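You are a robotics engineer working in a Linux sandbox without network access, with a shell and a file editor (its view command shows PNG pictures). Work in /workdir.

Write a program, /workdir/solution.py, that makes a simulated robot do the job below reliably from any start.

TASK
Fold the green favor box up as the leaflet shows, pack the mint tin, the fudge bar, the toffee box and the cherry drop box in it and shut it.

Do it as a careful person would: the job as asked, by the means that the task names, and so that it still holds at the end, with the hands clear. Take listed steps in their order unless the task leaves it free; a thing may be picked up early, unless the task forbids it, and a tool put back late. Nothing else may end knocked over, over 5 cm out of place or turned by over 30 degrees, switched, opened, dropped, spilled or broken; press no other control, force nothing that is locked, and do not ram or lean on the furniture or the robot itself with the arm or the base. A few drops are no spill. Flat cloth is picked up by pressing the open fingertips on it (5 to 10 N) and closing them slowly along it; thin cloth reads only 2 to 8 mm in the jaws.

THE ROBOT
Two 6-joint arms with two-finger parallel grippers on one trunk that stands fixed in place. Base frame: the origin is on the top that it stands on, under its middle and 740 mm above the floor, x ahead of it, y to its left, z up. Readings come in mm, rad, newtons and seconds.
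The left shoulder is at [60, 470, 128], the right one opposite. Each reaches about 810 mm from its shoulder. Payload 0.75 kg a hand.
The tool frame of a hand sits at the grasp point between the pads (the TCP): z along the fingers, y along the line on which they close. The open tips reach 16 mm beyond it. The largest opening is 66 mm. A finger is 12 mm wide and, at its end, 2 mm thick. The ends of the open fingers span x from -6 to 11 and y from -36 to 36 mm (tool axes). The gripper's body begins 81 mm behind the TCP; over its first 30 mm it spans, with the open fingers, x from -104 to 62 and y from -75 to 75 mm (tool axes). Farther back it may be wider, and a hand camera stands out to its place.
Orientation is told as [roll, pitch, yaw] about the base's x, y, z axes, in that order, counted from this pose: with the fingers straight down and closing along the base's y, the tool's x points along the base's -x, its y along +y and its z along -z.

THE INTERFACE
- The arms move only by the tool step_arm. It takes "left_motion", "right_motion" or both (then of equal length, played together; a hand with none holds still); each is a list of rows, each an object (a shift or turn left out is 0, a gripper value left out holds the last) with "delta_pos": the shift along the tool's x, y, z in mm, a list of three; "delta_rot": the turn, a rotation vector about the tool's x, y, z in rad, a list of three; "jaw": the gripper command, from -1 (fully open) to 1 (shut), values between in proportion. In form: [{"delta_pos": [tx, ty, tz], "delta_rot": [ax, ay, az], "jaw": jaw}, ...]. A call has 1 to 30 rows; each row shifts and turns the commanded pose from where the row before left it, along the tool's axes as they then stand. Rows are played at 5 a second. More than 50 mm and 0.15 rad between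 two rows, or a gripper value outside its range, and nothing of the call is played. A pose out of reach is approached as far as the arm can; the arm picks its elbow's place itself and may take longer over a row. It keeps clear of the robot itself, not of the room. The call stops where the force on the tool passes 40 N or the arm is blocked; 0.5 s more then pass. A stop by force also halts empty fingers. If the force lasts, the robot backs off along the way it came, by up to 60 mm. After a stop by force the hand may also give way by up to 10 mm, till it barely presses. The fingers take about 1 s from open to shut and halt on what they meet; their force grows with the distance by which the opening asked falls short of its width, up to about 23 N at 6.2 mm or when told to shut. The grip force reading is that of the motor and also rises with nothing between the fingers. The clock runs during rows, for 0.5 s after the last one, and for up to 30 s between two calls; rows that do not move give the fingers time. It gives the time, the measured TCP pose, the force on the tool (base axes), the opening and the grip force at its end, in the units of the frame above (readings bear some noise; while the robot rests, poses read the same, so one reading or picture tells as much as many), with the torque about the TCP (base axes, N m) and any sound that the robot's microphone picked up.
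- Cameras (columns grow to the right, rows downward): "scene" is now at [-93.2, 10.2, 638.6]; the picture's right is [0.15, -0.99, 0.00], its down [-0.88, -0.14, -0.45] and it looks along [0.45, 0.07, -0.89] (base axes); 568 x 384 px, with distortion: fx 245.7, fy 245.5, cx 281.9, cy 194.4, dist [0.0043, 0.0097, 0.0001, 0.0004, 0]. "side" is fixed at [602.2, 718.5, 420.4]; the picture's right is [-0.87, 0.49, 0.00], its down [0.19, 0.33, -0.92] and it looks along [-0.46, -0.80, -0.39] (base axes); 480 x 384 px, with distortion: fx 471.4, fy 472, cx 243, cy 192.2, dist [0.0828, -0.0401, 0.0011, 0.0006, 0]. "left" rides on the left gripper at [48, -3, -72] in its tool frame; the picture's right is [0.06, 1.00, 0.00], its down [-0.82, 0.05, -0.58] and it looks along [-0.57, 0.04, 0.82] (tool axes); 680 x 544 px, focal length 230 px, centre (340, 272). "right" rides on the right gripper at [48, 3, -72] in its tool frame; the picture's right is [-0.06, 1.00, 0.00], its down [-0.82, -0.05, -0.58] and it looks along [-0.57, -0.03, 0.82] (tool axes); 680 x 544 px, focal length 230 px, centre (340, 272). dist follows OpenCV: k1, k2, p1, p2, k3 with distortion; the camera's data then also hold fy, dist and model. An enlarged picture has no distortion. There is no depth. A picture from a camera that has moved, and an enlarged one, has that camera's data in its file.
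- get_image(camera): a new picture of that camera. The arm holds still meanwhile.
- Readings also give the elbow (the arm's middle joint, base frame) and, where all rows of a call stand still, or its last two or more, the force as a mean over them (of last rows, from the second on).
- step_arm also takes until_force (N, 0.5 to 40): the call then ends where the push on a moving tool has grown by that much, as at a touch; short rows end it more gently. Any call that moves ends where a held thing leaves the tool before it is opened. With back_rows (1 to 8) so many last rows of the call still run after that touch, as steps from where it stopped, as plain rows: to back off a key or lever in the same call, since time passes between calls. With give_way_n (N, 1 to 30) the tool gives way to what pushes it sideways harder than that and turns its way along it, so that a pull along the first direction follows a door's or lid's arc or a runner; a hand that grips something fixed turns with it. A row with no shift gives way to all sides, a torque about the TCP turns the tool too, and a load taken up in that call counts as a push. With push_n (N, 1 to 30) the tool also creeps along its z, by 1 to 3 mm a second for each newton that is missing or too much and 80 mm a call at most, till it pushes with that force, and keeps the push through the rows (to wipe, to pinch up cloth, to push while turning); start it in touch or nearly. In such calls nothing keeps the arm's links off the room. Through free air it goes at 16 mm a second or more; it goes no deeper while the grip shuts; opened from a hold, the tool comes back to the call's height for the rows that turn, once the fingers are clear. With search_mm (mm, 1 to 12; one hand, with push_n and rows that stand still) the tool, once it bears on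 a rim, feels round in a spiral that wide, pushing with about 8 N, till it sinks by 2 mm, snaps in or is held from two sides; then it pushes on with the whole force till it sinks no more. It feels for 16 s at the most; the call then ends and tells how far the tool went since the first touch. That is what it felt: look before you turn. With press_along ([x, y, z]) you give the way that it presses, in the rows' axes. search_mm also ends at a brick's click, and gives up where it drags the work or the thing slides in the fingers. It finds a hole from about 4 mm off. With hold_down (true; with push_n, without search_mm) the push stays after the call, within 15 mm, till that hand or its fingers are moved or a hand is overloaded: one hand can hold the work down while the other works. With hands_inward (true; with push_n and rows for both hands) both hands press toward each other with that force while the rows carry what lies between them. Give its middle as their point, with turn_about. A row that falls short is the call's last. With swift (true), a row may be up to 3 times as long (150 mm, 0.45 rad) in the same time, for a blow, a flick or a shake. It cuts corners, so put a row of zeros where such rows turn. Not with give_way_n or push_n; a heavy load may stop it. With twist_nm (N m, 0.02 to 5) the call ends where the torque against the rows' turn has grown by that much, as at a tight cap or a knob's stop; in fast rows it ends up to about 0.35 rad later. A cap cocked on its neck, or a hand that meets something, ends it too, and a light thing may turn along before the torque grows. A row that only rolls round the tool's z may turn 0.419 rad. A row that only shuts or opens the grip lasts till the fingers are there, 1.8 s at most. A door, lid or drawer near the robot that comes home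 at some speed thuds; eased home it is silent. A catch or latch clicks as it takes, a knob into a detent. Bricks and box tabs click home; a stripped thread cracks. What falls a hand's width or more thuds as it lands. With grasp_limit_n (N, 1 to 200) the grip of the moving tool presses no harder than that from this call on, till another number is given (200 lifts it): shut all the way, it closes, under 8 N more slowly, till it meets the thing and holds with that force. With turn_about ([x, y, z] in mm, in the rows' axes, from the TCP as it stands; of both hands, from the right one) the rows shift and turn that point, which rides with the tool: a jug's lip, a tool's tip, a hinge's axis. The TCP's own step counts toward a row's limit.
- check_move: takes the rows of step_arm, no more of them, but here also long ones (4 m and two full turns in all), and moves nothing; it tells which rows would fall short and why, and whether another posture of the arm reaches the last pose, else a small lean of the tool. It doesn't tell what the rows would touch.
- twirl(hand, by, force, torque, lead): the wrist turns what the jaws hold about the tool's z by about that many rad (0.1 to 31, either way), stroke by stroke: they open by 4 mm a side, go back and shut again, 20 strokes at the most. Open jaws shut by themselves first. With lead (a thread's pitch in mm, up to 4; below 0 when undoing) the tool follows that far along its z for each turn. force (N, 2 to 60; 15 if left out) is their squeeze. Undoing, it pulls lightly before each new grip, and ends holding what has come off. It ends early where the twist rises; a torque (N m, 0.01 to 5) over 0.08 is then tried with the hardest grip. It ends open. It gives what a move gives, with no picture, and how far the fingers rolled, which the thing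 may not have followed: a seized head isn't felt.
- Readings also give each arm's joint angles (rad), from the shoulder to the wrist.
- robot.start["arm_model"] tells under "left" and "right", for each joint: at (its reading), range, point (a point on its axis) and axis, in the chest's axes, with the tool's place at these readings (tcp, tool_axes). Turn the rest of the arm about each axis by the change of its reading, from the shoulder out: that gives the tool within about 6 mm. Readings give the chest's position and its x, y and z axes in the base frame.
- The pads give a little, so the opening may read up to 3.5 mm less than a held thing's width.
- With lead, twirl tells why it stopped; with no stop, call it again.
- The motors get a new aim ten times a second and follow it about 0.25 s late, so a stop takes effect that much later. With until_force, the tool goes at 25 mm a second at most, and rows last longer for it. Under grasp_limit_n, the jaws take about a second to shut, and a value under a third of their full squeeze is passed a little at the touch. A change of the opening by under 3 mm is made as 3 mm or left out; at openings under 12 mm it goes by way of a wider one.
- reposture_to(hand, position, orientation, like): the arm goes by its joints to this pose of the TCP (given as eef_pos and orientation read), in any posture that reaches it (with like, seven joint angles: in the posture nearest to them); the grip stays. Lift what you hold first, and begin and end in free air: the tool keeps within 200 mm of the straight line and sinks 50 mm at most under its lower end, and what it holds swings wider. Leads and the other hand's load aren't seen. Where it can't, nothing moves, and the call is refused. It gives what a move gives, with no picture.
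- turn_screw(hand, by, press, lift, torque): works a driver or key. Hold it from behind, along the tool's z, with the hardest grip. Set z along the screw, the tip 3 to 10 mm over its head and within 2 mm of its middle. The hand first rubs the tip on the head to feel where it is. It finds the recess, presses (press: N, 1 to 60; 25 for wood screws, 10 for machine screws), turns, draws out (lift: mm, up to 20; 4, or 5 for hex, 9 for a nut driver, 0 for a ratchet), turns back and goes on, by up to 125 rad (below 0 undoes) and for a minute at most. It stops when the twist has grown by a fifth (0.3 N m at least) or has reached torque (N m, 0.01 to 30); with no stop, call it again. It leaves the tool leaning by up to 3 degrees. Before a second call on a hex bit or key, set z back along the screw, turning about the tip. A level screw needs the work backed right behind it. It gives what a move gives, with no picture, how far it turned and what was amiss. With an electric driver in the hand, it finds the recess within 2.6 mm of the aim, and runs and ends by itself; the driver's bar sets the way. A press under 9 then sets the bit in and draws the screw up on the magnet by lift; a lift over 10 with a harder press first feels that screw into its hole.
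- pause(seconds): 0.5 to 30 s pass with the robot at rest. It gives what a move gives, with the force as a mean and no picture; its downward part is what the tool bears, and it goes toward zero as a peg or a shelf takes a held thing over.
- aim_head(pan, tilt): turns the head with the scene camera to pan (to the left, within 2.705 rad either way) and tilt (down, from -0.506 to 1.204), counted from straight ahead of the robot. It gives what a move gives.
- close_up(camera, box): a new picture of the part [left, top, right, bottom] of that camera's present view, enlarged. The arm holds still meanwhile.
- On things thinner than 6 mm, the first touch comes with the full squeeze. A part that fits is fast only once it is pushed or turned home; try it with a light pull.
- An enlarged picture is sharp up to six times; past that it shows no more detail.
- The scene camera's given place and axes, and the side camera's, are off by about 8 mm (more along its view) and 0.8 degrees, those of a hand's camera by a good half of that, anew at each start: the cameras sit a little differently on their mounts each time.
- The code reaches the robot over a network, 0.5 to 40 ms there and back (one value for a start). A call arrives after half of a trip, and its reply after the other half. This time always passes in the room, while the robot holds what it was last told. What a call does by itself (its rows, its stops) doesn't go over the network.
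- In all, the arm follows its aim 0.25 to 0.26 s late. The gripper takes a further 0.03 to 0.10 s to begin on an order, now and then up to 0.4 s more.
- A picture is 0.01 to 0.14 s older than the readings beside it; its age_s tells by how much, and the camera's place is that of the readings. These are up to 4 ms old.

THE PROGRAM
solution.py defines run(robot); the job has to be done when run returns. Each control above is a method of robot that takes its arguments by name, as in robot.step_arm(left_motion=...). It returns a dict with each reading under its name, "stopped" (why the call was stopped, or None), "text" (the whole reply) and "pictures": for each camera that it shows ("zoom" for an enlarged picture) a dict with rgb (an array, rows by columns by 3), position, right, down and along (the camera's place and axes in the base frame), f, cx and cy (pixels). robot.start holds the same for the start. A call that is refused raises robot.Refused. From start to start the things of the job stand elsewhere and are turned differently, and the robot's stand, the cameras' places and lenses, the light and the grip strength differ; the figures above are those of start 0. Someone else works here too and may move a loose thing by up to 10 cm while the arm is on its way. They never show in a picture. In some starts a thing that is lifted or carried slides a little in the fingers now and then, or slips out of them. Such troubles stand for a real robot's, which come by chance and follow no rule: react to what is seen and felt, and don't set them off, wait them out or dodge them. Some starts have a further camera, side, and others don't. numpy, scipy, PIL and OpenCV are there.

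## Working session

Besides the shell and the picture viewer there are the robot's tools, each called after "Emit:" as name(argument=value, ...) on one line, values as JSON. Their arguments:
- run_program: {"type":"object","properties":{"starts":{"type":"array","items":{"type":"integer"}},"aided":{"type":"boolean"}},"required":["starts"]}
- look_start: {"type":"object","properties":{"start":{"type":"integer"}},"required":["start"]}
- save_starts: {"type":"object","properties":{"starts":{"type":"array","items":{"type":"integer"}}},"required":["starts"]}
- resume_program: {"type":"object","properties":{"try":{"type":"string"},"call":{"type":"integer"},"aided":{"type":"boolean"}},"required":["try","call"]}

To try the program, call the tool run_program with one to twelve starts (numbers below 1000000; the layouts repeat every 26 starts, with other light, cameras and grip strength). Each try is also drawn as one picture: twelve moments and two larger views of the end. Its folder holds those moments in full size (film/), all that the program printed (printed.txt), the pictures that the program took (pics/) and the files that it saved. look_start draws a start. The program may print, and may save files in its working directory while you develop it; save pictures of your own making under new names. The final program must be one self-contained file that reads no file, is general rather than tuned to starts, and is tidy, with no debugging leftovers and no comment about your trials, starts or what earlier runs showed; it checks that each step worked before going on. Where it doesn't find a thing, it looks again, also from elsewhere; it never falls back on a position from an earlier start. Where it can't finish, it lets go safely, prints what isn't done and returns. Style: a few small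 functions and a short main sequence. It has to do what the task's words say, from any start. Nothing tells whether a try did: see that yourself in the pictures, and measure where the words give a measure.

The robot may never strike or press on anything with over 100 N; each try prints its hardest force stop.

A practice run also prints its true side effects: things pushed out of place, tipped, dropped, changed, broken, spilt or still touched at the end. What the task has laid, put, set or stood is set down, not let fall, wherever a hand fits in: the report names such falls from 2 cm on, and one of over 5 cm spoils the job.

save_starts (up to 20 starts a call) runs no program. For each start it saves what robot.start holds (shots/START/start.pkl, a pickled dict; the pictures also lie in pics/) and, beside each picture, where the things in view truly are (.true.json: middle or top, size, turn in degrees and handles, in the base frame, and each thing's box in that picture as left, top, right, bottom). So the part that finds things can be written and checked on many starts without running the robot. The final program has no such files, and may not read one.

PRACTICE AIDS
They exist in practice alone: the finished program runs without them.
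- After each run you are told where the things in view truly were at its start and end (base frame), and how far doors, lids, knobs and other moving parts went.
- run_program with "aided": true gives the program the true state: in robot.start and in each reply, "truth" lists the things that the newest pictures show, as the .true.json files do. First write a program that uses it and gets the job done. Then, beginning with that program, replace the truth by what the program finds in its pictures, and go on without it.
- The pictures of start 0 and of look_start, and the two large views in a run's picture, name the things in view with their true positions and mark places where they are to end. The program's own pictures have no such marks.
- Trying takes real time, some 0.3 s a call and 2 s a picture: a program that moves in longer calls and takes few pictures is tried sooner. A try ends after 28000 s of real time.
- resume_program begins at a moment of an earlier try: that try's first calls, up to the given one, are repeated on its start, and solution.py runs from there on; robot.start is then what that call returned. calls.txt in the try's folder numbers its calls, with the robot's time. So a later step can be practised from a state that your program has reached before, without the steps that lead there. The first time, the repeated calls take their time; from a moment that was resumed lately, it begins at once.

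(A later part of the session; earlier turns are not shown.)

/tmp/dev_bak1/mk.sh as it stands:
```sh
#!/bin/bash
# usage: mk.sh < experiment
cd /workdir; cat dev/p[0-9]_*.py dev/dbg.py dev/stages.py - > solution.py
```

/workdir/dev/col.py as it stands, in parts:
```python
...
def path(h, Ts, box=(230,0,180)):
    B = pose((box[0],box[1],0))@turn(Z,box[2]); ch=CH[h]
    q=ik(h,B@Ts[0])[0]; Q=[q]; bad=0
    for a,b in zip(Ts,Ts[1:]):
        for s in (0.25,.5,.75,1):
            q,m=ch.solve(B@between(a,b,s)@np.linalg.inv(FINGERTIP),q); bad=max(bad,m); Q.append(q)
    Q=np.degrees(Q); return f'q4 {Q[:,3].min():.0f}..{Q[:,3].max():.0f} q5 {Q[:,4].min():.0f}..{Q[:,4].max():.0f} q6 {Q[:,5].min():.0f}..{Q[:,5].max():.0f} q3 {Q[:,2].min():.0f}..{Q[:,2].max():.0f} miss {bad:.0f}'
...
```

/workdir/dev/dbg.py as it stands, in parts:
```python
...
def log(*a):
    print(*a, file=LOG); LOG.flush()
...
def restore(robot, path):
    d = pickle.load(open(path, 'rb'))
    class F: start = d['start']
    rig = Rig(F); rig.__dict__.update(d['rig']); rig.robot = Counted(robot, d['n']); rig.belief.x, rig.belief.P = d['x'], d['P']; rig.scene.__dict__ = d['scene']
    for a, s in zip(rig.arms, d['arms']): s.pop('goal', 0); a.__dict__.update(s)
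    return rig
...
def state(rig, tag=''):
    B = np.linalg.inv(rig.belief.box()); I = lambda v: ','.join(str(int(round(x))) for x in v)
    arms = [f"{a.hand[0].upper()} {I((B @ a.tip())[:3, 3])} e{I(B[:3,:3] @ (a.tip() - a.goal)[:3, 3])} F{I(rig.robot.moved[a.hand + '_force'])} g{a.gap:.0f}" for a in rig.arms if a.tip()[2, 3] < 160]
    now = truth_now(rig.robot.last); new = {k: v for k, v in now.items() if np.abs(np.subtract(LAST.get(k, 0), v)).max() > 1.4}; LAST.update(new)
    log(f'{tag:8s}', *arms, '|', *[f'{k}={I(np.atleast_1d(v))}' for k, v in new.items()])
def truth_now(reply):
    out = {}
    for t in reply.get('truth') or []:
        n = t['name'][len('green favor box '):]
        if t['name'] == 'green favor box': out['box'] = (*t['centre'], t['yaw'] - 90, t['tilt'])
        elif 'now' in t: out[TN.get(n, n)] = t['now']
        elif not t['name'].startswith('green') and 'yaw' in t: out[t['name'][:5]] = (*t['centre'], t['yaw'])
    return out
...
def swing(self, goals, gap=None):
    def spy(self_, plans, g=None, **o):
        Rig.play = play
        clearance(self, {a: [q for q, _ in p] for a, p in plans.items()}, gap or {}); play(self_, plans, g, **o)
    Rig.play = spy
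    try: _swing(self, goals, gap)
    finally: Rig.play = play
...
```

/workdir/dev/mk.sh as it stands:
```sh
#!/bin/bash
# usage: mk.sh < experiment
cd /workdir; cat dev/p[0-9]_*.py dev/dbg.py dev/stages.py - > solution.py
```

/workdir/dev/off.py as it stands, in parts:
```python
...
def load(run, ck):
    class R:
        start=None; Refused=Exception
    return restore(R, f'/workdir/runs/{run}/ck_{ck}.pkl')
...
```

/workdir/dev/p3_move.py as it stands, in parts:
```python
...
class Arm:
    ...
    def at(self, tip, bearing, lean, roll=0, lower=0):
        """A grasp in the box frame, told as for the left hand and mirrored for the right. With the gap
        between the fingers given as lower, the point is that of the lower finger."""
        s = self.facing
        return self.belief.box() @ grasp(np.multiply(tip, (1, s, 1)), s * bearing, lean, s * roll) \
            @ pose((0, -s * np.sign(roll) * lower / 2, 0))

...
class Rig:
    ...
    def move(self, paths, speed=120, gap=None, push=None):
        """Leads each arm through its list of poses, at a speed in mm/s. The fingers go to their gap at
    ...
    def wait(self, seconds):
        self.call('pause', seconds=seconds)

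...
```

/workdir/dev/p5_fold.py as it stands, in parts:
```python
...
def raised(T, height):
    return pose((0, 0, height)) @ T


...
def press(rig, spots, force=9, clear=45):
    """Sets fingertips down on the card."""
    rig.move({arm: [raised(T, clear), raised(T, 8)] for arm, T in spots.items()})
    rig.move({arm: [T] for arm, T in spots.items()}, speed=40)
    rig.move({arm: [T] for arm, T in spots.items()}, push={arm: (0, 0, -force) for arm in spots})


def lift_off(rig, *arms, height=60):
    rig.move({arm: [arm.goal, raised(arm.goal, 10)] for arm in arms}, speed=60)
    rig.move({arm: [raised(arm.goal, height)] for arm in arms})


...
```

```bash
cd /workdir; cat dev/p6_*.py dev/p7_*.py dev/dbg.py; cat dev/sum.sh dev/lg.sh
```

```text
# ---------------------------------------------------------------- packing

GRIP_HEIGHT, HALF_TURN = 6.0, np.array([0, 0, 180])
# Where each sweet is let down in the box, in the order of packing. The first two are then pushed to the back wall.
SLOT = {'fudge bar': (-8, 39.5), 'cherry drop box': (-7, -41.5), 'mint tin': (8, 37), 'toffee box': (8, -39)}


def over(place, height):
    """The upright grasp across a sweet that lies at x, y with its length along a bearing."""
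    return grasp((*place[:2], height), place[2], 0)


def table_views(rig):
    """Views of the table on either side of the box: from the head, then from the hands."""
    for arm in rig.arms:
        yield rig.scene_view([(x, arm.side * y, 0) for x in (-40, rig.edge) for y in (40, 580)])
    for bearing in (135, 30, 240):
        rig.swing({arm: grasp((230, 290 * arm.side, 150), bearing * arm.side, 5) for arm in rig.arms})
        yield from map(rig.hand_view, rig.arms)


def survey(rig, names):
    """Finds sweets on the table."""
    best = {name: (0, None) for name in names}
    for view in table_views(rig):
        for name in names:
            found = find_sweet(view, name, allowed=lambda place: -50 < place[0] < rig.edge and abs(place[1]) < 650)
            best[name] = max(best[name], found, key=lambda found: found[0])
        if min(score for score, _ in best.values()) > 0.75:
            break
    for name, (score, place) in best.items():
        versus(rig, 'survey', name, score, place)
        if score < 0.5:
            raise Failed(f'the {name} is not in sight')
        rig.sweets[name] = place


def card_at(way):
    return np.vstack([apply(pose((x, y, 0)) @ turn(Z, yaw), EDGE_POINT[::3]) for x, y, yaw in way])


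def swept(rig):
    """Points of the table that the card and the folding hands will pass over."""
    square, turned = (rig.edge - OVERHANG, 0, 0), (rig.edge - OVERHANG - 4, 0, -180)
    way = [*np.linspace(rig.belief['box'][[0, 1, 5]], square, 6), *half_turn(square, turned), *np.linspace(turned, HOME, 4)]
    hands = [(HOME[0] + x, side * y, 0) for x in (-37, 13) for side in (1, -1) for y in range(200, 360, 25)]
    return np.vstack([card_at(way), hands])


def room(name, place, points):
    """The distance between a sweet's outline and the nearest of the points."""
    local = apply(np.linalg.inv(over(place, 0)), points)[:, :2]
    return np.linalg.norm(np.maximum(np.abs(local) - np.array(SWEETS[name][:2]) / 2, 0), axis=1).min()


def free_spot(rig, arm, name, bearing, points):
    """The nearest place in easy reach where a sweet has room."""
    rings = [(*(place[:2] + polar((0, 0), 45, angle)), 0) for other, place in rig.sweets.items() if other != name
             for angle in range(0, 360, 30)]
    points = np.vstack([points, *rings])
    spots = [np.array([x, arm.side * y, bearing]) for x in range(15, int(rig.edge) - 44, 10) for y in range(160, 560, 10)
             if np.hypot(*((x, arm.side * y) - arm.chain.points[0][:2])) > 205]
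    return min(spots, key=lambda spot: np.hypot(*(spot - rig.sweets[name])[:2]) - 100 * min(room(name, spot, points), 25))


def draw_out(rig, arm, name):
    """Slides a sweet away from the arm's base under the fingertips: there the hand cannot stand across it."""
    place = rig.sweets[name]
    away = unit(place[:2] - arm.chain.points[0][:2])
    for lean in (5, 15, 25, 35, 45):
        touch = grasp((*(place[:2] + 3 * away), SWEET_HEIGHT - 1 + lean / 11), np.degrees(np.arctan2(*away[::-1])), lean, 180)
        if rig.clear(arm, [raised(pose((*(-5 * away), 0)) @ touch, z) for z in (70, 50, 30, 15, -4)]):
            break
    else:
        raise Failed(f'the {name} lies out of reach')
    card = np.vstack([apply(T, EDGE_POINT[EDGE_PANEL == k]) for k, T in enumerate(rig.belief.panels())])
    spot = free_spot(rig, arm, name, place[2], card)
    rig.swing({arm: raised(touch, 60)}, gap={arm: 18})
    rig.move({arm: [raised(touch, 35)]})
    score, seen = find_sweet(rig.hand_view(arm), name); versus(rig, 'draw', name, score, seen)
    if score < 0.6 or np.hypot(*(seen - place)[:2]) < 12:
        touch = pose((*(seen - place)[:2], 0)) @ touch if score > 0.7 else touch
        press(rig, {arm: touch}, 4, clear=20); state(rig, f'pressed {lean}')
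        rig.move({arm: [pose((*(spot - place)[:2], 0)) @ touch]}, speed=50, push={arm: arm.push}); state(rig, 'drawn')
    lift_off(rig, arm)
    stand_by(rig, arm)


def wrist_roll(arm, place):
    try:
        return arm.posture_for(over(place, GRIP_HEIGHT))[5]
    except Failed:
        return 10


def grasp_for(rig, arm, place, then):
    """The grasp on a sweet that turns the wrist least on the way to its next place, if the arm can make one."""
    inward = arm.chain.points[0][:2] - place[:2]
    for option in sorted((place, place + HALF_TURN), key=lambda p: abs(wrist_roll(arm, p) - wrist_roll(arm, then))):
        nearer = option + (*(12 * unit(inward)), 0)
        if np.linalg.norm(inward) > 178 and wrist_roll(arm, nearer) < 10 \
                and rig.clear(arm, [over(nearer, z) for z in (80, 60, 40, 25, 12, 0)]):
            return option


def holds(arm, name):
    return -5 < arm.gap - SWEETS[name][1] < 2


def take(rig, arm, name, then):
    """Grips a sweet and lifts it a little. Tells whether that worked."""
    place = grasp_for(rig, arm, rig.sweets[name], then)
    if place is None:
        draw_out(rig, arm, name)
        return False
    rig.swing({arm: over(place, 80)}, gap={arm: OPEN})
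    rig.move({arm: [over(place, 45)]})
    score, seen = find_sweet(rig.hand_view(arm), name); versus(rig, 'hover', name, score, seen)
    if score > 0.6:
        seen[2] = place[2] + (seen[2] - place[2] + 90) % 180 - 90
    if score > 0.6 and np.abs(seen - place).max() < 12:
        rig.move({arm: [over(seen, 25)]}, speed=60)
        rig.settle(arm, within=1.2)
        rig.move({arm: [over(seen, GRIP_HEIGHT)]}, speed=50)
        rig.settle(arm, within=1.5)
        rig.grip({arm: 0}); state(rig, 'gripped')
        if holds(arm, name):
            rig.move({arm: [over(seen, GRIP_HEIGHT + 26)]}, speed=60)
            return holds(arm, name)
    return False


def set_down(rig, arm, name, spot, level):
    """Lets a held sweet down at a spot, allowing for how it sits in the fingers."""
    tip = arm.tip()
    score, seen = find_sweet(rig.hand_view(arm), name, tip[2, 3] - GRIP_HEIGHT, lambda place: np.hypot(*(place - tip[:2, 3])) < 35); versus(rig, 'in hand', name, score, seen)
    along = np.clip((seen[:2] - tip[:2, 3]) @ tip[:2, 0], -15, 15) if score > 0.7 else 0
    down = over(spot, level + GRIP_HEIGHT) @ pose((-along, 0, 0)); log('along', along)
    rig.move({arm: [raised(down, 20)]}, speed=80)
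    rig.settle(arm)
    rig.move({arm: [down]}, speed=40); state(rig, 'down')
    held = holds(arm, name)
    rig.grip({arm: SWEETS[name][1] + 4})
    rig.move({arm: [raised(down, 25)]}, speed=80)
    return held


def park(rig, arm, name):
    spot = free_spot(rig, arm, name, -90 * arm.side, swept(rig)); log('spot', name, spot)
    spot = min(spot, spot + HALF_TURN, key=lambda option: abs(wrist_roll(arm, option)))
    if take(rig, arm, name, spot):
        rig.swing({arm: over(spot, GRIP_HEIGHT + 26)})
        if holds(arm, name):
            set_down(rig, arm, name, spot, 0)


def clear_table(rig):
    """Moves the sweets that lie where the box will be folded."""
    for _ in range(12):
        survey(rig, SWEETS)
        points = swept(rig)
        in_the_way = [name for name, place in rig.sweets.items() if room(name, place, points) < 12]
        if not in_the_way:
            return
        arm = rig.nearer(rig.sweets[in_the_way[0]])
        park(rig, arm, in_the_way[0])
        withdraw(rig, arm)
    raise Failed('there is no room to fold the box')


def withdraw(rig, arm):
    rig.move({arm: [raised(arm.goal, max(1, 90 - arm.goal[2, 3]))]})
    stand_by(rig, arm)


def shove(rig, arm, name):
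    """Pushes a sweet in the box against the back wall with the shut fingers."""
    (x, y), width = SLOT[name], SWEETS[name][1]
    ahead, home = (rig.belief.box() @ over((a, y, 90 * arm.facing), 9) for a in (x + width / 2 + 14, width - 50))
    rig.move({arm: [raised(arm.goal, 1), raised(ahead, 25)]}, gap={arm: 0}, speed=40)
    rig.move({arm: [ahead, home]}, speed=50); state(rig, 'shoved')
    rig.move({arm: [raised(between(home, ahead, 0.2), 10)]})


def pack(rig, name):
    x, y = SLOT[name]
    for _ in range(6):
        survey(rig, [name])
        arm, box = rig.nearer(rig.sweets[name]), rig.belief.box()
        door, spot = (np.r_[apply(box, (x, b, 0))[:2], rig.belief['box'][5] + 90 * arm.facing] for b in (170 * arm.facing, y))
        if take(rig, arm, name, spot):
            rig.swing({arm: over(door, GRIP_HEIGHT + 26)})
            if holds(arm, name):
                rig.move({arm: [over(door, 72), over(spot, 72)]})
                if holds(arm, name) and set_down(rig, arm, name, spot, CARD + (4 if x > 0 else 0)):
                    if x < 0:
                        shove(rig, arm, name)
                    withdraw(rig, arm); state(rig, 'packed')
                    del rig.sweets[name]
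                    return
        withdraw(rig, arm)
    raise Failed(f'the {name} is not packed')


# ---------------------------------------------------------------- shutting

def on_panel(rig, name, angles, T):
    """A pose told on the flat blank, as it rides on a panel when the box is folded to these angles."""
    box = rig.belief.box()
    return box @ panel_poses({**rig.belief.angles(), **angles})[name] @ np.linalg.inv(box) @ T


def by_flap(rig, arm, flap, lid, fold):
    """The pinch on the tuck or a wing."""
    grip = arm.at((-234, 48, CARD / 2), 116, 90, 90) if flap == 'tuck' else arm.at((-168, 100, CARD / 2), 130, 90, -90)
    return on_panel(rig, flap, {'lid': lid, flap: fold}, grip)


def over_crease(rig, arm, flap, lid, slant, gap):
    """The pose with one fingertip on the lid and the other beyond a flap's crease."""
    if flap == 'tuck':
        grip = arm.at((-183.4, 0, 0), 180, 90 + slant, -90, gap) @ turn(Y, -20)
    else:
        grip = arm.at((-183, 54, 0), 90, 90 + slant, 90, gap) @ turn(Y, -10)
    return on_panel(rig, 'lid', {'lid': lid}, grip)


def span(fold):
    """The slant and the gap with which fingers over a crease hold its flap at an angle."""
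    chord = polar((28, CARD / 2), 30, fold, CARD / 2)
    return np.degrees(np.arctan2(*chord)), np.hypot(*chord)


def take_flap(rig, arm, flap, lid):
    grip = by_flap(rig, arm, flap, lid, 0)
    rig.swing({arm: backed(grip, 85)}, gap={arm: 50})
    rig.move({arm: [grip]}, speed=80)
    rig.settle(arm, within=1.5)
    pinch(rig, arm); full(rig, 'took')


def crease(rig, arm, flap, lid):
    """Bends a flap just past square. It springs half way back, and so will bear on its wall in the box."""
    rig.move({arm: [by_flap(rig, arm, flap, lid, fold) for fold in np.linspace(14, 112, 8)]}, speed=60); full(rig, flap)
    rig.move({arm: [by_flap(rig, arm, flap, lid, fold) for fold in (95, 78, 60)]}, speed=60)
    expect(rig, 3, {flap: 55})


def reach_over(rig, arm, flap, lid):
    slant, gap = span(55)
    T = over_crease(rig, arm, flap, lid - 3, slant, gap + 8)
    rig.swing({arm: backed(T, 70)}, gap={arm: gap + 8})
    rig.move({arm: [T]}, speed=80)
    rig.settle(arm, within=1.2); full(rig, 'over')


def hold_in(rig, flaps, lid, *folds):
    for slant, gap in map(span, folds):
        rig.move({arm: [over_crease(rig, arm, flap, lid, slant, gap)] for arm, flap in flaps.items()},
                 speed=25, gap={arm: gap - 1.5 for arm in flaps}, push={arm: -Z for arm in flaps}); full(rig, f'in {gap:.0f}')


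def fold_flaps(rig):
    left, right = rig.arms
    lid = rig.belief['lid'][0]
    take_flap(rig, right, own(right, 'wing'), lid)
    take_flap(rig, left, 'tuck', lid)
    crease(rig, left, 'tuck', lid)
    let_go(rig, left, gap=24); full(rig, 'let go')
    take_flap(rig, left, own(left, 'wing'), lid)
    for arm in rig.arms:
        crease(rig, arm, own(arm, 'wing'), lid)
    rig.move({arm: [by_flap(rig, arm, own(arm, 'wing'), angle, 60) for angle in np.linspace(lid, 20, 6)[1:]] for arm in rig.arms},
             speed=60, push={arm: -2 * Z for arm in rig.arms}); full(rig, 'forward')
    expect(rig, 3, {'lid': 18})


def shut(rig):
    left, right = rig.arms
    wings = {arm: own(arm, 'wing') for arm in rig.arms}
    for arm in (right, left):
        let_go(rig, arm, gap=24); full(rig, 'let go')
        stand_by(rig, arm)
        reach_over(rig, arm, wings[arm], 18)
        hold_in(rig, {arm: wings[arm]}, 18, 68)
    snap(rig, 'V', at=(0, 0, 90), size=380)
    hold_in(rig, wings, 18, 85, 100)
    rig.move({arm: [over_crease(rig, arm, flap, lid, *span(100)) for lid in (27, 36, 45, 55)] for arm, flap in wings.items()},
             speed=40, push={arm: -3 * Z for arm in wings}); snap(rig, 'wings', at=(0, 0, 90), size=380); ckpt(rig, 'wings')


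def shut2(rig):
    left, right = rig.arms
    forward = rig.belief.box()[:3, 0]
    expect(rig, 3, {'lid': 52, 'wing+': 90, 'wing-': 90})
    hold_in(rig, {left: own(left, 'wing')}, 53, 80)
    rig.move({left: [backed(left.goal, 70)]}); full(rig, 'let go')
    reach_over(rig, left, 'tuck', 52)
    hold_in(rig, {left: 'tuck'}, 52, 55)
    hold_in(rig, {right: own(right, 'wing')}, 53, 80)
    rig.move({right: [backed(right.goal, 70)]}); full(rig, 'let go')
    stop = right.at((-62, 5, 42), 155, 24, -155)
    behind = pose(-12 * forward) @ stop
    rig.swing({right: backed(behind, 60)}, gap={right: 50})
    rig.move({right: [behind]}, speed=80)
    rig.move({right: [stop]}, speed=25); snap(rig, 'stop', at=(0, 0, 60), size=330); ckpt(rig, 'stop')
    for fold in (72, 88, 100, 110, 120):
        slant, gap = span(fold)
        rig.move({left: [over_crease(rig, left, 'tuck', 52, slant, gap)]}, speed=25, gap={left: gap - 1.5},
                 push={left: -0.7 * forward - 2 * Z}); full(rig, f'in {fold}')
    snap(rig, 'tuck', at=(0, 0, 60), size=330)
    rig.move({left: [over_crease(rig, left, 'tuck', lid, slant, gap) for lid in (63, 71)]}, speed=40, push={left: -0.7 * forward - 3 * Z})
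    snap(rig, 'in', at=(0, 0, 60), size=330); ckpt(rig, 'in')
    rig.move({left: [over_crease(rig, left, 'tuck', *step, gap) for step in ((72, 55), (74, 78), (82, 98), (91, 102))],
              right: [stop, stop, behind, behind]}, speed=40, push={left: -4 * Z}); full(rig, 'shut')
    rig.wait(3); full(rig, 'waited')
    lift_off(rig, left, right); snap(rig, 'off', at=(0, 0, 60), size=330)


# ---- development only
import pickle, sys, time, os
np.set_printoptions(precision=1, suppress=True, linewidth=220)
LOG = open('log.txt', 'w') if __name__ != '__main__' else sys.stdout
def log(*a):
    print(*a, file=LOG); LOG.flush()
def overlay(view, name=None):
    im = view.picture.rgb[..., ::-1].copy()
    which, locate, normal = view.outline()
    for u, v in locate(): im[int(v + .5), int(u + .5)] = (0, 0, 255)
    if name: cv2.imwrite(name, im)
    return im
def true_box(truth):
    M={'left front ear':(79.1,-113.4),'right front ear':(79.1,113.4),'left outer wall':(0,-120.1),'right outer wall':(0,120.1),'left wall top':(0,-149.8),'right wall top':(0,149.8),'left inner wall':(0,-179.1),'right inner wall':(0,179.1),'left back ear':(-79.1,-113.4),'right back ear':(-79.1,113.4),'':(0,0)}
    A=[];B=[]
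    for t in truth:
        n=t['name'][len('green favor box '):]
        if t['name'].startswith('green') and n in M: A.append(complex(*M[n]));B.append(complex(*t['centre'][:2]))
    A=np.array(A);B=np.array(B); r=((B-B.mean())*np.conj(A-A.mean())).sum(); r/=abs(r); o=B.mean()-r*A.mean()
    return np.array([o.real,o.imag,np.degrees(np.angle(r))])
TN = {'front wall':'front','back wall':'back','lid':'lid'}
for w_, m_ in (('left','-'),('right','+')):
    TN.update({w_+' front ear':'front ear'+m_, w_+' back ear':'back ear'+m_, w_+' outer wall':'outer'+m_, w_+' wall top':'top'+m_, w_+' inner wall':'inner'+m_, w_+' lid wing':'wing'+m_})
def truth_line(reply):
    out = []
    for t in reply.get('truth') or []:
        n = t['name'][len('green favor box '):]
        if t['name'] == 'green favor box': out.insert(0, f"box{t['centre']}y{t['yaw']-90:.0f}t{t['tilt']}")
        elif 'now' in t and abs(t['now']) > 0.5: out.append(f"{TN.get(n, n)}={t['now']:.0f}")
    return ' '.join(out)
class Counted:
    def __init__(self, robot, n=0):
        self.r, self.n, self.start, self.last, self.moved = robot, n, robot.start, robot.start, robot.start
        self.Refused = robot.Refused
    def __getattr__(self, k):
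        def f(**a):
            self.n += 1; self.last = getattr(self.r, k)(**a)
            if 'left_force' in self.last: self.moved = self.last
            if 'sound' in self.last['text'] or 'click' in self.last['text']: log('  SOUND', [l for l in self.last['text'].split('\n') if 'sound' in l or 'click' in l])
            if k == 'step_arm' and 'short' in self.last['text']: log('  SHORT', [l[:200] for l in self.last['text'].split('\n') if 'short' in l])
            return self.last
        return f
def ckpt(rig, name):
    robot = rig.robot; rig.robot = None
    d = dict(n=robot.n, rig={k: v for k, v in rig.__dict__.items() if k not in ('belief', 'arms', 'left', 'right', 'scene')}, scene=rig.scene.__dict__,
             x=rig.belief.x, P=rig.belief.P, start=rig.first, arms=[{k: v for k, v in a.__dict__.items() if k not in ('belief', 'chain')} for a in rig.arms])
    pickle.dump(d, open(f'ck_{name}.pkl', 'wb')); rig.robot = robot; log('CKPT', name, 'call', robot.n, 't', robot.moved['time_s'])
def fresh(robot):
    rig = Rig(Counted(robot)); rig.first = robot.start; return rig
def restore(robot, path):
    d = pickle.load(open(path, 'rb'))
    class F: start = d['start']
    rig = Rig(F); rig.__dict__.update(d['rig']); rig.robot = Counted(robot, d['n']); rig.belief.x, rig.belief.P = d['x'], d['P']; rig.scene.__dict__ = d['scene']
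    for a, s in zip(rig.arms, d['arms']): s.pop('goal', 0); a.__dict__.update(s)
    return rig
SNAPS = []; SNAP = False
LAST = {}
def state(rig, tag=''):
    B = np.linalg.inv(rig.belief.box()); I = lambda v: ','.join(str(int(round(x))) for x in v)
    arms = [f"{a.hand[0].upper()} {I((B @ a.tip())[:3, 3])} e{I(B[:3,:3] @ (a.tip() - a.goal)[:3, 3])} F{I(rig.robot.moved[a.hand + '_force'])} g{a.gap:.0f}" for a in rig.arms if a.tip()[2, 3] < 160]
    now = truth_now(rig.robot.last); new = {k: v for k, v in now.items() if np.abs(np.subtract(LAST.get(k, 0), v)).max() > 1.4}; LAST.update(new)
    log(f'{tag:8s}', *arms, '|', *[f'{k}={I(np.atleast_1d(v))}' for k, v in new.items()])
def truth_now(reply):
    out = {}
    for t in reply.get('truth') or []:
        n = t['name'][len('green favor box '):]
        if t['name'] == 'green favor box': out['box'] = (*t['centre'], t['yaw'] - 90, t['tilt'])
        elif 'now' in t: out[TN.get(n, n)] = t['now']
        elif not t['name'].startswith('green') and 'yaw' in t: out[t['name'][:5]] = (*t['centre'], t['yaw'])
    return out
def snap(rig, tag='', at=(0, 0, 30), size=330, cams=('side', 'scene')):
    if not SNAP: return state(rig, tag)
    P = apply(rig.belief.box(), at); ims = []
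    for cam in cams:
        if cam in HANDS:
            im = rig.robot.get_image(camera=cam)['pictures'][cam]['rgb']
        else:
            pic = rig.first['pictures'][cam]; H, W = pic['rgb'].shape[:2]; d = P - pic['position']; z = d @ pic['along']
            c = np.array([pic['cx'] + pic['f'] * (d @ pic['right']) / z, pic['cy'] + pic['f'] * (d @ pic['down']) / z]); w = min(W, size * pic['f'] / z); h = w * H / W
            x = float(np.clip(c[0] - w / 2, 0, W - w)); y = float(np.clip(c[1] - h / 2, 0, H - h))
            im = rig.robot.close_up(camera=cam, box=[x, y, x + w, y + h])['pictures']['zoom']['rgb']
        im = cv2.resize((255 * (im[..., ::-1] / 255.) ** .75).astype(np.uint8), (400, 300), interpolation=cv2.INTER_AREA)
        cv2.putText(im, tag, (4, 16), 0, .55, (0, 0, 255), 2); SNAPS.append(im)
    n = 4 if len(SNAPS) > 3 else len(SNAPS); L = SNAPS + [0 * SNAPS[0]] * (-len(SNAPS) % n)
    cv2.imwrite('snaps.png', np.vstack([np.hstack(L[i:i + n]) for i in range(0, len(L), n)]))
    state(rig, tag)
def run(robot):
    import traceback
    try: experiment(robot)
    except Exception: log(traceback.format_exc()[-900:])
TRACE = []
_play = Rig.play
def play(self, rows, gap=None, **o):
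    _play(self, rows, gap, **o)
    for arm in rows:
        TRACE.append(dict(hand=arm.hand, q=arm.q.copy(), aim=arm.aim.copy(), sent=arm.chain.solve(arm.command, arm.aim)[0], heading=arm.heading.copy(), push=arm.push.copy(), t=self.reply['time_s'], F=self.reply[arm.hand + '_force'], tip=arm.tip(), n=len(rows[arm])))
    if len(TRACE) % 20 < 2: pickle.dump(TRACE, open('trace.pkl', 'wb'))
Rig.play = play
FULL = False
def full(rig, tag):
    if not FULL and not tag.startswith('##'): return state(rig, tag)
    t = rig.robot.get_image(camera='side')['truth'] if 'side' in rig.first['pictures'] else []
    rig.robot.get_image(camera='scene'); rig.robot.last = {'truth': t + rig.robot.last['truth']}; state(rig, tag)
import itertools
from scipy.spatial import ConvexHull
def cube(x,y,z): return np.array(list(itertools.product(x,y,z)),float)
def hand_parts(gap):
    P = {}
    for s,n in ((1,'f+'),(-1,'f-')):
        g = gap/2
        P[n] = np.vstack([cube((-5.5,5.5),(g,g+2.5),(0,)), cube((-22,17.5),(g,g+24.5),(-50,))])*(1,s,1)
        P[n+'u'] = np.vstack([cube((-22,17.5),(g+2,g+24.5),(-50,)), cube((-27,24),(g+3,g+27),(-68,)), cube((-24,18),(g,g+27),(-95,))])*(1,s,1)
    P['rail'] = cube((-24,20),(-75,75),(-95,-119)); P['motor'] = cube((-30,30),(-38,38),(-119,-216))
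    P['d405'] = np.vstack([cube((-107,-60),(-23,23),(-100,-145)), cube((-20,),(-23,23),(-115,-150))]); P['cam'] = cube((26,60),(-19,19),(-76,-110))
    return {n: (ConvexHull(p).equations, np.vstack([p, (p[:, None] + p[None]).reshape(-1, 3) / 2])) for n, p in P.items()}
PPTS = []
for k_ in range(len(NAMES)):
    r_, c_ = np.nonzero(PANEL_MAP[::6, ::6] == k_); PPTS.append(np.vstack([np.c_[c_*6-280, r_*6-240, 0*r_+1.5], EDGE_POINT[EDGE_PANEL == k_]]))
def clearance(rig, ways, gaps, lim=15):
    pts = [apply(T, p) for T, p in zip(rig.belief.panels(), PPTS)]; own = np.concatenate([[k]*len(p) for k, p in enumerate(pts)]); pts = np.vstack(pts); worst = {}
    M = {a: hand_parts(max(a.gap, gaps.get(a, 0))) for a in rig.arms}
    n = len(next(iter(ways.values())))
    for i in range(n):
        Ts = {a: a.tip(ways[a][i] if a in ways else a.aim) for a in rig.arms}
        for a in ways:
            b = rig.arms[a is rig.left]; I = np.linalg.inv(Ts[a]); loc = apply(I, pts); oth = apply(I @ Ts[b], np.vstack([v for _, v in M[b].values()]))
            for name, (eq, v) in M[a].items():
                d = (loc @ eq[:, :3].T + eq[:, 3]).max(1); w = apply(Ts[a], v)
                for what, dd in ((NAMES[own[d.argmin()]], d.min() - 1.5), ('table', w[:, 2].min() - 12), ('hand', (oth @ eq[:, :3].T + eq[:, 3]).max(1).min() - 10),
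                                 ('pole', (np.hypot(w[:, 0] - 30 + 0.2 * w[:, 2], w[:, 1]) - np.where(w[:, 2] < 25, 45, 20)).min() - 10)):
                    key = (a.hand[0], what)
                    if dd < worst.get(key, (lim,))[0]: worst[key] = (round(dd), name, f'{i}/{n}')
    if worst: log('  CLOSE', worst)
_swing = Rig.swing
def swing(self, goals, gap=None):
    def spy(self_, plans, g=None, **o):
        Rig.play = play
        clearance(self, {a: [q for q, _ in p] for a, p in plans.items()}, gap or {}); play(self_, plans, g, **o)
    Rig.play = spy
    try: _swing(self, goals, gap)
    finally: Rig.play = play
Rig.swing = swing

def versus(rig, tag, name, score, place):
    t = [t for t in rig.robot.last.get('truth') or [] if t['name'] == name]
    e = '' if not t or place is None else np.r_[place[:2] - t[0]['centre'][:2], (place[2] - t[0]['yaw'] + 90) % 180 - 90]
    log(' ', tag, name[:5], round(score, 2), place, 'err', e)
#!/bin/bash
# usage: sum.sh RUN [pattern]
cd /workdir; for d in runs/$(printf %03d $1)_start*; do echo "== $d"; grep -E "${2:-TROUBLE|NOT DONE|BAD|ALL|Error|Failed|^clicks|SHORT}" $d/log.txt | cut -c1-${W:-260}; done
#!/bin/bash
# usage: lg.sh RUN START [from-regex]
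cd /workdir; f=runs/$(printf %03d $1)_start$2/log.txt
sed -n "/${3:-.}/,\$p" $f | grep -v '^check\|^cal\|^  survey' | sed -E 's/ (leafl)=[-0-9,]+//g' | cut -c1-${W:-230}
```

```bash
cd /workdir; ls runs | tail -12; W=200 dev/lg.sh 55 7 | head -70; echo; W=170 dev/lg.sh 54 7 '## ears' | head -70
```

```text
051_start4
052_start0
052_start20
052_start4
053_start20
054_start1
054_start2
054_start3
054_start4
054_start5
054_start7
055_start7
ear      L -31,-92,21 e-1,-2,-6 F-1,-1,3 g2 R 55,52,22 e0,4,-6 F1,5,1 g2 | box=241,2,2,-178,0 mint =80,-299,9,0 fudge=258,-415,9,-90 toffe=296,346,9,90 cherr=113,320,9,68 back ear-=88 front ear+=88 fr
upright  L -27,-92,17 e-1,-2,-5 F0,-2,7 g2 R 55,52,22 e0,4,-6 F2,4,0 g2 |
righted  L 4,-91,81 e-1,-1,-4 F0,1,-4 g40 R 55,52,22 e0,4,-6 F1,2,0 g2 |
lifted   L 11,-222,7 e-1,0,0 F0,-1,2 g0 R 54,55,38 e-2,4,-7 F2,7,-2 g2 | box=243,1,17,-179,8 front=82 outer+=3 back=87
up       L 10,-103,69 e-2,-1,-4 F-2,7,1 g48 R 53,52,22 e-2,4,-6 F-1,-7,8 g2 | box=244,1,2,-180,0 top-=9 inner-=7 outer-=90 front=87 back ear-=90 outer+=1
down     L 10,-74,36 e-2,0,-1 F-2,7,2 g48 R 53,52,22 e-2,4,-6 F-1,-6,7 g2 | top-=99 inner-=14
gap 44   L 10,-74,17 e-2,0,-2 F-3,6,1 g44 R 53,52,22 e-2,4,-6 F-1,-6,7 g2 | inner-=40
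gap 40   L 11,-77,4 e-1,-1,-4 F0,-4,4 g40 R 53,52,22 e-2,4,-6 F0,-4,6 g2 | inner-=49
STOP stopped in row 1 (left hand): the held thing left the tool; the commanded pose is now the measured one
gap 30   L 13,-81,8 e1,0,1 F3,-10,-2 g30 R 54,51,22 e1,0,0 F0,2,0 g2 | box=243,3,2,-179,0 inner-=59 outer-=89 top-=97
gap 24   L 13,-83,9 e1,1,1 F3,-8,0 g26 R 54,51,22 e1,0,0 F0,1,0 g2 | inner-=65 top-=96
centred  L 14,-84,10 e2,4,2 F1,-12,0 g25 R 54,50,22 e1,-2,0 F1,3,0 g2 |
slow 0.7 L 14,-85,10 e2,3,2 F2,-12,-2 g25 R 54,49,22 e1,-2,0 F1,2,0 g2 | inner-=66
slow     L 14,-85,11 e2,3,3 F2,-10,-2 g25 R 54,49,22 e1,-2,1 F1,3,-1 g2 | box=242,5,3,-179,1 top-=94
shut     L 11,-89,10 e-1,-1,2 F2,-3,-3 g8 R 54,52,22 e0,1,0 F0,-1,1 g2 | box=244,1,2,-180,0 inner-=110 top-=70
lifted   L 12,-89,14 e0,0,1 F3,-9,-1 g8 R 13,221,8 e1,-1,1 F4,0,-4 g0 | box=243,1,14,-179,5
up       L 12,-91,9 e0,-3,1 F-2,7,4 g8 R 12,100,74 e-1,-1,2 F-3,-6,1 g47 | box=243,2,4,-179,1 inner-=106 inner+=6 top-=74 top+=7 outer+=90 front ear+=90
down     L 12,-90,9 e0,-2,1 F-1,7,4 g8 R 12,72,40 e0,-1,3 F-1,-5,1 g47 | box=243,2,2,-179,0 top+=95 inner+=10
gap 44   L 12,-90,9 e0,-2,1 F-1,6,5 g8 R 11,72,23 e-1,-2,4 F-3,-5,2 g44 | inner+=33 top+=98
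gap 40   L 12,-90,9 e0,-2,1 F-1,3,4 g8 R 11,76,9 e-1,0,2 F1,3,2 g40 | inner+=48
gap 30   L 13,-89,9 e1,-1,1 F-1,2,2 g8 R 12,81,8 e0,0,0 F4,8,-2 g30 | inner-=104 inner+=61 outer+=89 top-=76
gap 24   L 14,-88,9 e2,0,1 F-1,0,2 g8 R 13,84,8 e1,-1,1 F3,9,0 g25 | box=241,-1,4,-179,2 inner+=72 top+=91
centred  L 15,-87,9 e3,1,1 F-2,-2,1 g8 R 14,85,10 e2,-3,2 F2,12,-3 g24 | inner+=73
STOP stopped in row 1 (right hand): the held thing left the tool; the commanded pose is now the measured one
slow 2.2 L 15,-87,9 e0,0,0 F-1,-2,0 g8 R 14,87,10 e0,0,0 F0,0,0 g20 | inner+=85 top+=82
slow     L 15,-87,9 e0,0,0 F0,-1,0 g8 R 14,87,10 e0,0,0 F0,1,-1 g20 |
shut     L 14,-89,9 e-1,-2,0 F0,3,3 g8 R 12,90,9 e-2,3,-1 F-1,-5,0 g8 | outer-=90 inner+=109 top+=71
CKPT rolled call 285 t 437.4
  CLOSE {('l', 'hand'): (13, 'rail', '2/16'), ('r', 'hand'): (12, 'rail', '2/16')}
look [97.3] 0.61 [ 239.    -2.9 -179. ] {}
above    L 5,-91,99 e-1,-1,3 F0,1,-4 g44 R 3,89,100 e-3,1,4 F0,0,-3 g44 | box=242,1,2,-179,0 top+=77 inner-=102 inner+=102
  SOUND ['heard: click, click']
  SOUND ['heard: click, click']
pressed  L 7,-88,57 e1,1,1 F3,-4,16 g44 R 5,91,56 e-1,2,0 F1,-1,13 g44 | top-=86 top+=85 inner-=94 inner+=94
lifted   L 8,-89,108 e2,0,2 F0,2,-4 g44 R 4,89,107 e-2,0,1 F0,1,-4 g44 | top+=87 inner+=92 inner-=92
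look [98.  90.4 81.5 90.7 83.  74.  82.1 74.5 65.5] 0.36 [ 236.2   -2.3 -178.8] {'outer+': 90, 'top+': 88, 'inner+': 92, 'outer-': 90, 'top-': 88, 'inner-': 92}
clicks 4
## sides |
CKPT sides call 296 t 452.8
   ALL {'back ear-': 90, 'front ear+': 90, 'front ear-': 90, 'front': 87, 'back': 87, 'back ear+': 89, 'outer+': 89, 'top-': 86, 'inner-': 92, 'outer-': 90, 'inner+': 92, 'top+': 87}

## ears  |
CKPT ears call 222 t 343.6
ear      L -31,-92,18 e-1,-2,-8 F0,-6,4 g2 R 52,49,28 e-3,1,0 F2,4,0 g2 | box=244,2,2,-178,0
upright  L -26,-93,14 e-1,-3,-8 F1,-2,4 g2 R 53,49,29 e-2,1,1 F1,4,1 g2 | back=91
righted  L 3,-91,79 e-1,-1,-6 F0,2,-4 g40 R 53,49,29 e-2,1,1 F1,3,1 g2 |
lifted   L 13,-222,7 e1,0,0 F4,-2,-3 g0 R 53,53,38 e-3,2,-7 F2,7,-2 g2 | box=245,-1,12,-179,5 front=84 outer+=2 back=87
up       L 10,-102,67 e-2,-1,-5 F-3,7,1 g48 R 51,50,27 e-4,2,-1 F-1,-11,14 g2 | box=247,0,2,-180,0 top-=10 inner-=7 outer-=90 front=87 back ear-=90 outer+=1
down     L 9,-73,34 e-3,0,-3 F-2,5,2 g48 R 51,50,27 e-4,2,-1 F-2,-8,14 g2 | top-=99 inner-=17
gap 44   L 10,-74,15 e-2,0,-4 F-2,7,2 g44 R 51,50,27 e-4,2,-1 F-2,-9,14 g2 | inner-=42
gap 40   L 9,-77,3 e-3,-1,-4 F1,-3,10 g40 R 51,49,27 e-4,1,-1 F-1,-9,14 g2 | inner-=49
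gap 30   L 10,-80,4 e-2,1,-4 F3,-12,-1 g28 R 51,49,27 e-4,1,-1 F0,-4,12 g2 | inner-=61 outer-=89
gap 22   L 11,-84,4 e-1,1,-4 F2,-13,0 g23 R 51,48,27 e-4,0,-1 F-1,-2,12 g2 | box=246,3,2,-179,0 inner-=80 top-=85
STOP stopped in row 1 (left hand): the held thing left the tool; the commanded pose is now the measured one
gap 16   L 13,-87,6 e1,0,-1 F2,-5,-2 g16 R 51,48,28 e0,0,0 F0,0,1 g2 | inner-=109 top-=70
gap 11   L 13,-89,6 e1,0,-1 F2,-8,0 g11 R 51,49,27 e0,0,0 F1,0,0 g2 |
shut     L 13,-90,7 e1,0,0 F2,-8,0 g8 R 51,48,28 e0,0,0 F0,1,-1 g2 |
lifted   L 13,-91,11 e1,-1,-1 F3,-7,-2 g8 R 13,221,8 e1,-1,1 F1,1,-4 g0 | box=247,3,14,-179,5 top-=72
up       L 12,-91,7 e0,-1,-1 F-2,7,4 g8 R 11,101,71 e-1,0,-1 F-2,-6,1 g48 | box=249,3,3,-179,1 top+=7 inner+=5 outer+=90 front ear+=90
down     L 12,-91,7 e0,-1,-1 F0,5,3 g8 R 13,72,38 e1,-1,1 F-2,-4,2 g48 | top+=98 inner+=10
gap 44   L 12,-90,7 e0,-1,-1 F-1,5,4 g8 R 13,71,20 e1,-3,1 F-2,-4,2 g44 | inner+=35
gap 40   L 12,-90,7 e0,-1,-1 F0,4,4 g8 R 13,75,6 e1,-1,-2 F-1,3,4 g39 | inner+=51
gap 30   L 13,-90,6 e1,0,-1 F1,2,2 g8 R 14,80,5 e2,-1,-2 F3,9,-2 g30 | box=247,1,3,-179,1 inner-=107 inner+=60 top-=73
STOP stopped in row 1 (right hand): the held thing left the tool; the commanded pose is now the measured one
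gap 22   L 13,-89,6 e0,0,0 F1,-2,2 g8 R 13,86,8 e1,1,1 F0,0,-5 g22 | inner+=102 top+=71
gap 16   L 13,-90,6 e0,0,0 F1,-2,0 g8 R 12,88,8 e0,1,1 F2,8,-2 g16 |
STOP stopped in row 1 (right hand): the held thing left the tool; the commanded pose is now the measured one
gap 11   L 14,-89,6 e0,0,0 F0,0,1 g8 R 11,90,8 e-1,0,1 F-3,-5,0 g11 | inner+=108
shut     L 14,-89,6 e0,0,0 F0,-1,0 g8 R 11,90,7 e-1,0,0 F-3,-4,0 g8 |
CKPT rolled call 282 t 433.9
  CLOSE {('r', 'hand'): (14, 'rail', '2/16')}
look [97.2] 0.64 [ 245.    -3.  -178.4] {}
above    L 9,-91,97 e-1,0,1 F-2,0,-4 g44 R 11,88,98 e-2,0,2 F1,2,-2 g44 | top+=70 inner-=105
  SOUND ['heard: click, click']
pressed  L 5,-90,57 e-1,-1,1 F0,-2,16 g44 R 4,91,57 e-2,2,1 F0,1,19 g44 | top-=88 outer-=90 inner-=92
lifted   L 4,-90,107 e-2,-1,1 F0,1,-5 g44 R 4,91,109 e-2,2,3 F1,0,-4 g44 |
look [98.2 90.6 81.7 90.8 83.1 74.2 82.3 74.7 65.8] 0.41 [ 243.8   -2.6 -178.2] {'outer+': 90, 'top+': 88, 'inner+': 92, 'outer-': 90, 'top-': 88, 'inner-': 92}
clicks 2
## sides |
CKPT sides call 293 t 449.3
  hover fudge 0.93 [ 251.9 -417.3   90.4] err [-6.1 -2.3  0.4]
gripped  R 7,415,6 e2,0,0 F4,2,0 g33 | fudge=256,-415,9,-89
  in hand fudge 0.87 [253.4 -46.7  98.3] err [-6.6 -3.7  6.3]
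along 0.7553324545727783
down     R -8,40,9 e0,1,0 F0,0,1 g33 | fudge=256,-40,12,-89
shoved   R -16,40,11 e0,0,2 F-3,-7,0 g0 | box=252,-25,1,-181,0 fudge=285,-38,11,-88 inner+=63 outer+=52 top+=54
packed   |
  hover cherr 0.97 [109.6 317.8  68.7] err [-3.4 -2.2  0.7]
  SHORT ["left hand out of reach, approached as far as the arm can: row 2 (row 2: the arm would meet the robot's body; short by 5.0 mm and 0.0 rad)"]
  SHORT ["left hand out of reach, approached as far as the arm can: row 1 (row 1: the arm would meet the robot's body; short by 6.0 mm and 0.017 rad)"]
  SHORT ["left hand out of reach, approached as far as the arm can: row 1 (row 1: the arm would meet the robot's body; short by 14.0 mm and 0.035 rad)"]
  SHORT ["left hand out of reach, approached as far as the arm can: row 1 (row 1: the arm would meet the robot's body; short by 4.0 mm and 0.0 rad)"]
gripped  L 124,-326,23 e0,-2,17 F0,0,3 g0 |
  hover cherr 0.95 [109.4 317.9  68.6] err [-3.6 -2.1  0.6]
gripped  L 125,-326,22 e1,-1,16 F0,1,1 g0 |
  hover cherr 0.97 [109.3 317.8  68.3] err [-3.7 -2.2  0.3]
gripped  L 125,-325,24 e0,-1,18 F0,-1,2 g0 |
  hover cherr 0.96 [109.3 318.3  68.1] err [-3.7 -1.7  0.1]
gripped  L 124,-325,27 e0,0,21 F0,0,1 g0 |
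  hover cherr 0.97 [109.5 318.1  68.3] err [-3.5 -1.9  0.3]
gripped  L 124,-324,27 e0,1,21 F0,0,4 g0 |
  hover cherr 0.96 [109.5 318.4  68.1] err [-3.5 -1.6  0.1]
gripped  L 125,-325,26 e1,0,20 F0,-1,1 g0 |
Traceback (most recent call last):
  File "solution.py", line 1480, in run
    try: experiment(robot)
         ~~~~~~~~~~^^^^^^^
  File "solution.py", line 1575, in experiment
    go(fresh(robot))
    ~~^^^^^^^^^^^^^^
  File "solution.py", line 1572, in go
```

```bash
cd /workdir; for d in runs/052_start* runs/054_start[1345]; do echo == $d; sed -n '/## ears/,/## sides/p' $d/log.txt | grep -E '^(gap (22|16|11)|shut|above|pressed|  SOUND|STOP)' | sed -E 's/ (leafl|box|front|back|mint |fudge|toffe|cherr)=[-0-9,]+//g; s/stopped in row.*//' | awk -F'|' '{print substr($1,1,9), $2}' | tr '\n' ';' | cut -c1-900; echo; done
```

```text
== runs/052_start0
gap 22     inner-=75 top-=89;STOP  ;  SOUND [ ;gap 16     inner-=99 top-=80;gap 11    ;shut      ;gap 22     inner+=90 top+=78;gap 16     inner+=95 top+=76;STOP  ;  SOUND [ ;gap 11     inner+=99 top+=80;shut      ;

== runs/052_start20
STOP  ;gap 22     inner-=87 outer-=89 top-=78;STOP  ;gap 16     inner-=101 top-=72;STOP  ;gap 11     inner-=109;shut      ;STOP  ;gap 22     inner-=105 inner+=84 outer+=89 top-=76 top+=81;STOP  ;gap 16     inner+=109 top+=70;gap 11    ;shut      ;

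== runs/052_start4

== runs/054_start1
gap 22     inner-=75 top-=89;STOP  ;gap 16     inner-=103 top-=71;gap 11     inner-=106;shut       inner-=110;gap 22     inner-=105 inner+=75 outer+=89 top-=75 top+=89;STOP  ;gap 16     inner+=100 top+=79;  SOUND [ ;gap 11     top+=81;shut      ;above      inner-=103 inner+=98;  SOUND [ ;pressed    top-=88 top+=88 outer-=90 outer+=90 inner-=92 inner+=91;

== runs/054_start3
gap 22     inner-=77 outer-=89 top-=87;STOP  ;gap 16     inner-=102 top-=72;gap 11     inner-=107;shut       inner-=110 top-=70;gap 22     inner+=81 outer+=89 front ear+=89 top+=84;STOP  ;gap 16     inner+=104 top+=71;gap 11     top+=76;shut       inner+=102 top+=78;above      inner-=106 inner+=101;  SOUND [ ;  SOUND [ ;pressed    top-=89 top+=83 inner-=92 inner+=96;

== runs/054_start4
STOP  ;gap 22     inner-=86 top-=81;STOP  ;gap 16     inner-=102 top-=72;STOP  ;gap 11     top-=77;shut      ;  SOUND [ ;gap 22     inner+=76 outer+=89 top+=88;STOP  ;STOP  ;gap 16     inner+=99 top+=80;  SOUND [ ;gap 11    ;shut      ;above      top+=82 inner-=98;pressed    top+=87 top-=84 outer+=90 inner-=95 inner+=92 outer-=90;

== runs/054_start5
STOP  ;gap 22     inner-=83 top-=82;STOP  ;gap 16     inner-=99 top-=80;  SOUND [ ;gap 11    ;shut      ;STOP  ;gap 22     inner+=86 top+=82;STOP  ;gap 16     inner+=99 top+=80;  SOUND [ ;gap 11     top+=82;shut      ;above      inner-=97 inner+=97;pressed    top+=83 top-=85 inner-=94 outer-=90;
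```

```bash
cd /workdir; ls runs/054_start7; sed -n 1,12p runs/054_start7/calls.txt | cut -c1-250; python3 - <<'E'
import json
t=json.load(open('/workdir/shots/7/pics/000_scene.true.json')) if __import__('os').path.exists('/workdir/shots/7/pics/000_scene.true.json') else None
print(t if t is None else [x for x in (t if isinstance(t,list) else t.get('things',t)) if 'inner' in x['name'] or 'top' in x['name']][:2])
E
```

```text
calls.txt
ck_back.pkl
ck_cal.pkl
ck_clear.pkl
ck_ears.pkl
ck_front.pkl
ck_rolled.pkl
ck_sides.pkl
ck_square.pkl
ck_turned.pkl
film
film.png
log.txt
pics
printed.txt
solution.py
trace.pkl
1 1.1 s aim_head
2 1.2 s get_image
3 4.6 s step_arm
4 4.6 s get_image
5 4.9 s get_image
6 5.2 s get_image
7 8.5 s step_arm
8 8.5 s get_image
9 8.8 s get_image
10 11.4 s step_arm
11 11.4 s get_image
12 11.7 s get_image
[{'name': 'green favor box left inner wall', 'centre': [205.0, -300.0, 2.0], 'handles': [[203.0, -318.0, 2.0]], 'moves': 'turns', 'axis': [-1.0, 0.08, 0.0], 'pivot': [207.0, -274.0, 2.0], 'now': 0.0, 'shut_open': [90.0, 0.0], 'box': [373, 178, 393, 211]}, {'name': 'green favor box left wall top', 'centre': [207.0, -271.0, 2.0], 'moves': 'turns', 'axis': [-1.0, 0.08, 0.0], 'pivot': [207.0, -267.0, 2.0], 'now': 0.0, 'shut_open': [90.0, 0.0], 'box': [372, 178, 375, 210]}]
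```

```bash
cd /workdir; cat >> dev/dbg.py <<'E'
def tabs(rig, tag=''):
    n = truth_now(rig.robot.last); out = []
    for m in '+-':
        if all(k + m in n for k in ('outer', 'top', 'inner')):
            o, t, i = (n[k + m] for k in ('outer', 'top', 'inner')); a = np.radians(np.cumsum([o, t, i])); L = np.array([53, 7, 53])
            out.append(f"{m} {o:.1f} {t:.1f} {i:.1f} y{93.2 + L @ np.cos(a):.1f} z{1.5 + L @ np.sin(a):.1f}")
    log(f'   tab {tag:8s}', *out, 'clicks', rig.clicks, 'gaps', [round(a.gap, 1) for a in rig.arms])
E
dev/mk.sh <<'E'
def experiment(robot):
    rig = restore(robot, '/workdir/runs/054_start7/ck_sides.pkl'); L, R = rig.arms
    for a in rig.arms: a.__dict__.setdefault('sag', np.zeros(3))
    rig.wait(0.5); tabs(rig, 'start'); state(rig)
    spots = {arm: arm.at((6, 89, 56), 90, 0, 180) for arm in rig.arms}
    rig.swing({arm: raised(T, 40) for arm, T in spots.items()}, gap={arm: 44 for arm in rig.arms})
    press(rig, spots, 8, clear=20); state(rig, 'pressed'); tabs(rig, '8')
    for dy in (-3, 3, -3):
        rig.move({R: [spots[R]]}, push={R: (0, dy, -8)}); state(rig, f'side {dy}'); tabs(rig)
    for dx in (-4, 4):
        rig.move({R: [spots[R]]}, push={R: (dx, 0, -8)}); state(rig, f'along {dx}'); tabs(rig)
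    rig.move({R: [spots[R]]}, push={R: (0, 0, -16)}); state(rig, 'hard'); tabs(rig)
    lift_off(rig, L, R, height=40); tabs(rig, 'off')
E
grep -n "^29[0-5] " runs/054_start7/calls.txt
```

```text
290:290 449.3 s step_arm
291:291 449.3 s close_up
292:292 450.7 s get_image
293:293 450.8 s get_image
294:294 450.8 s close_up
295:295 450.9 s close_up
```

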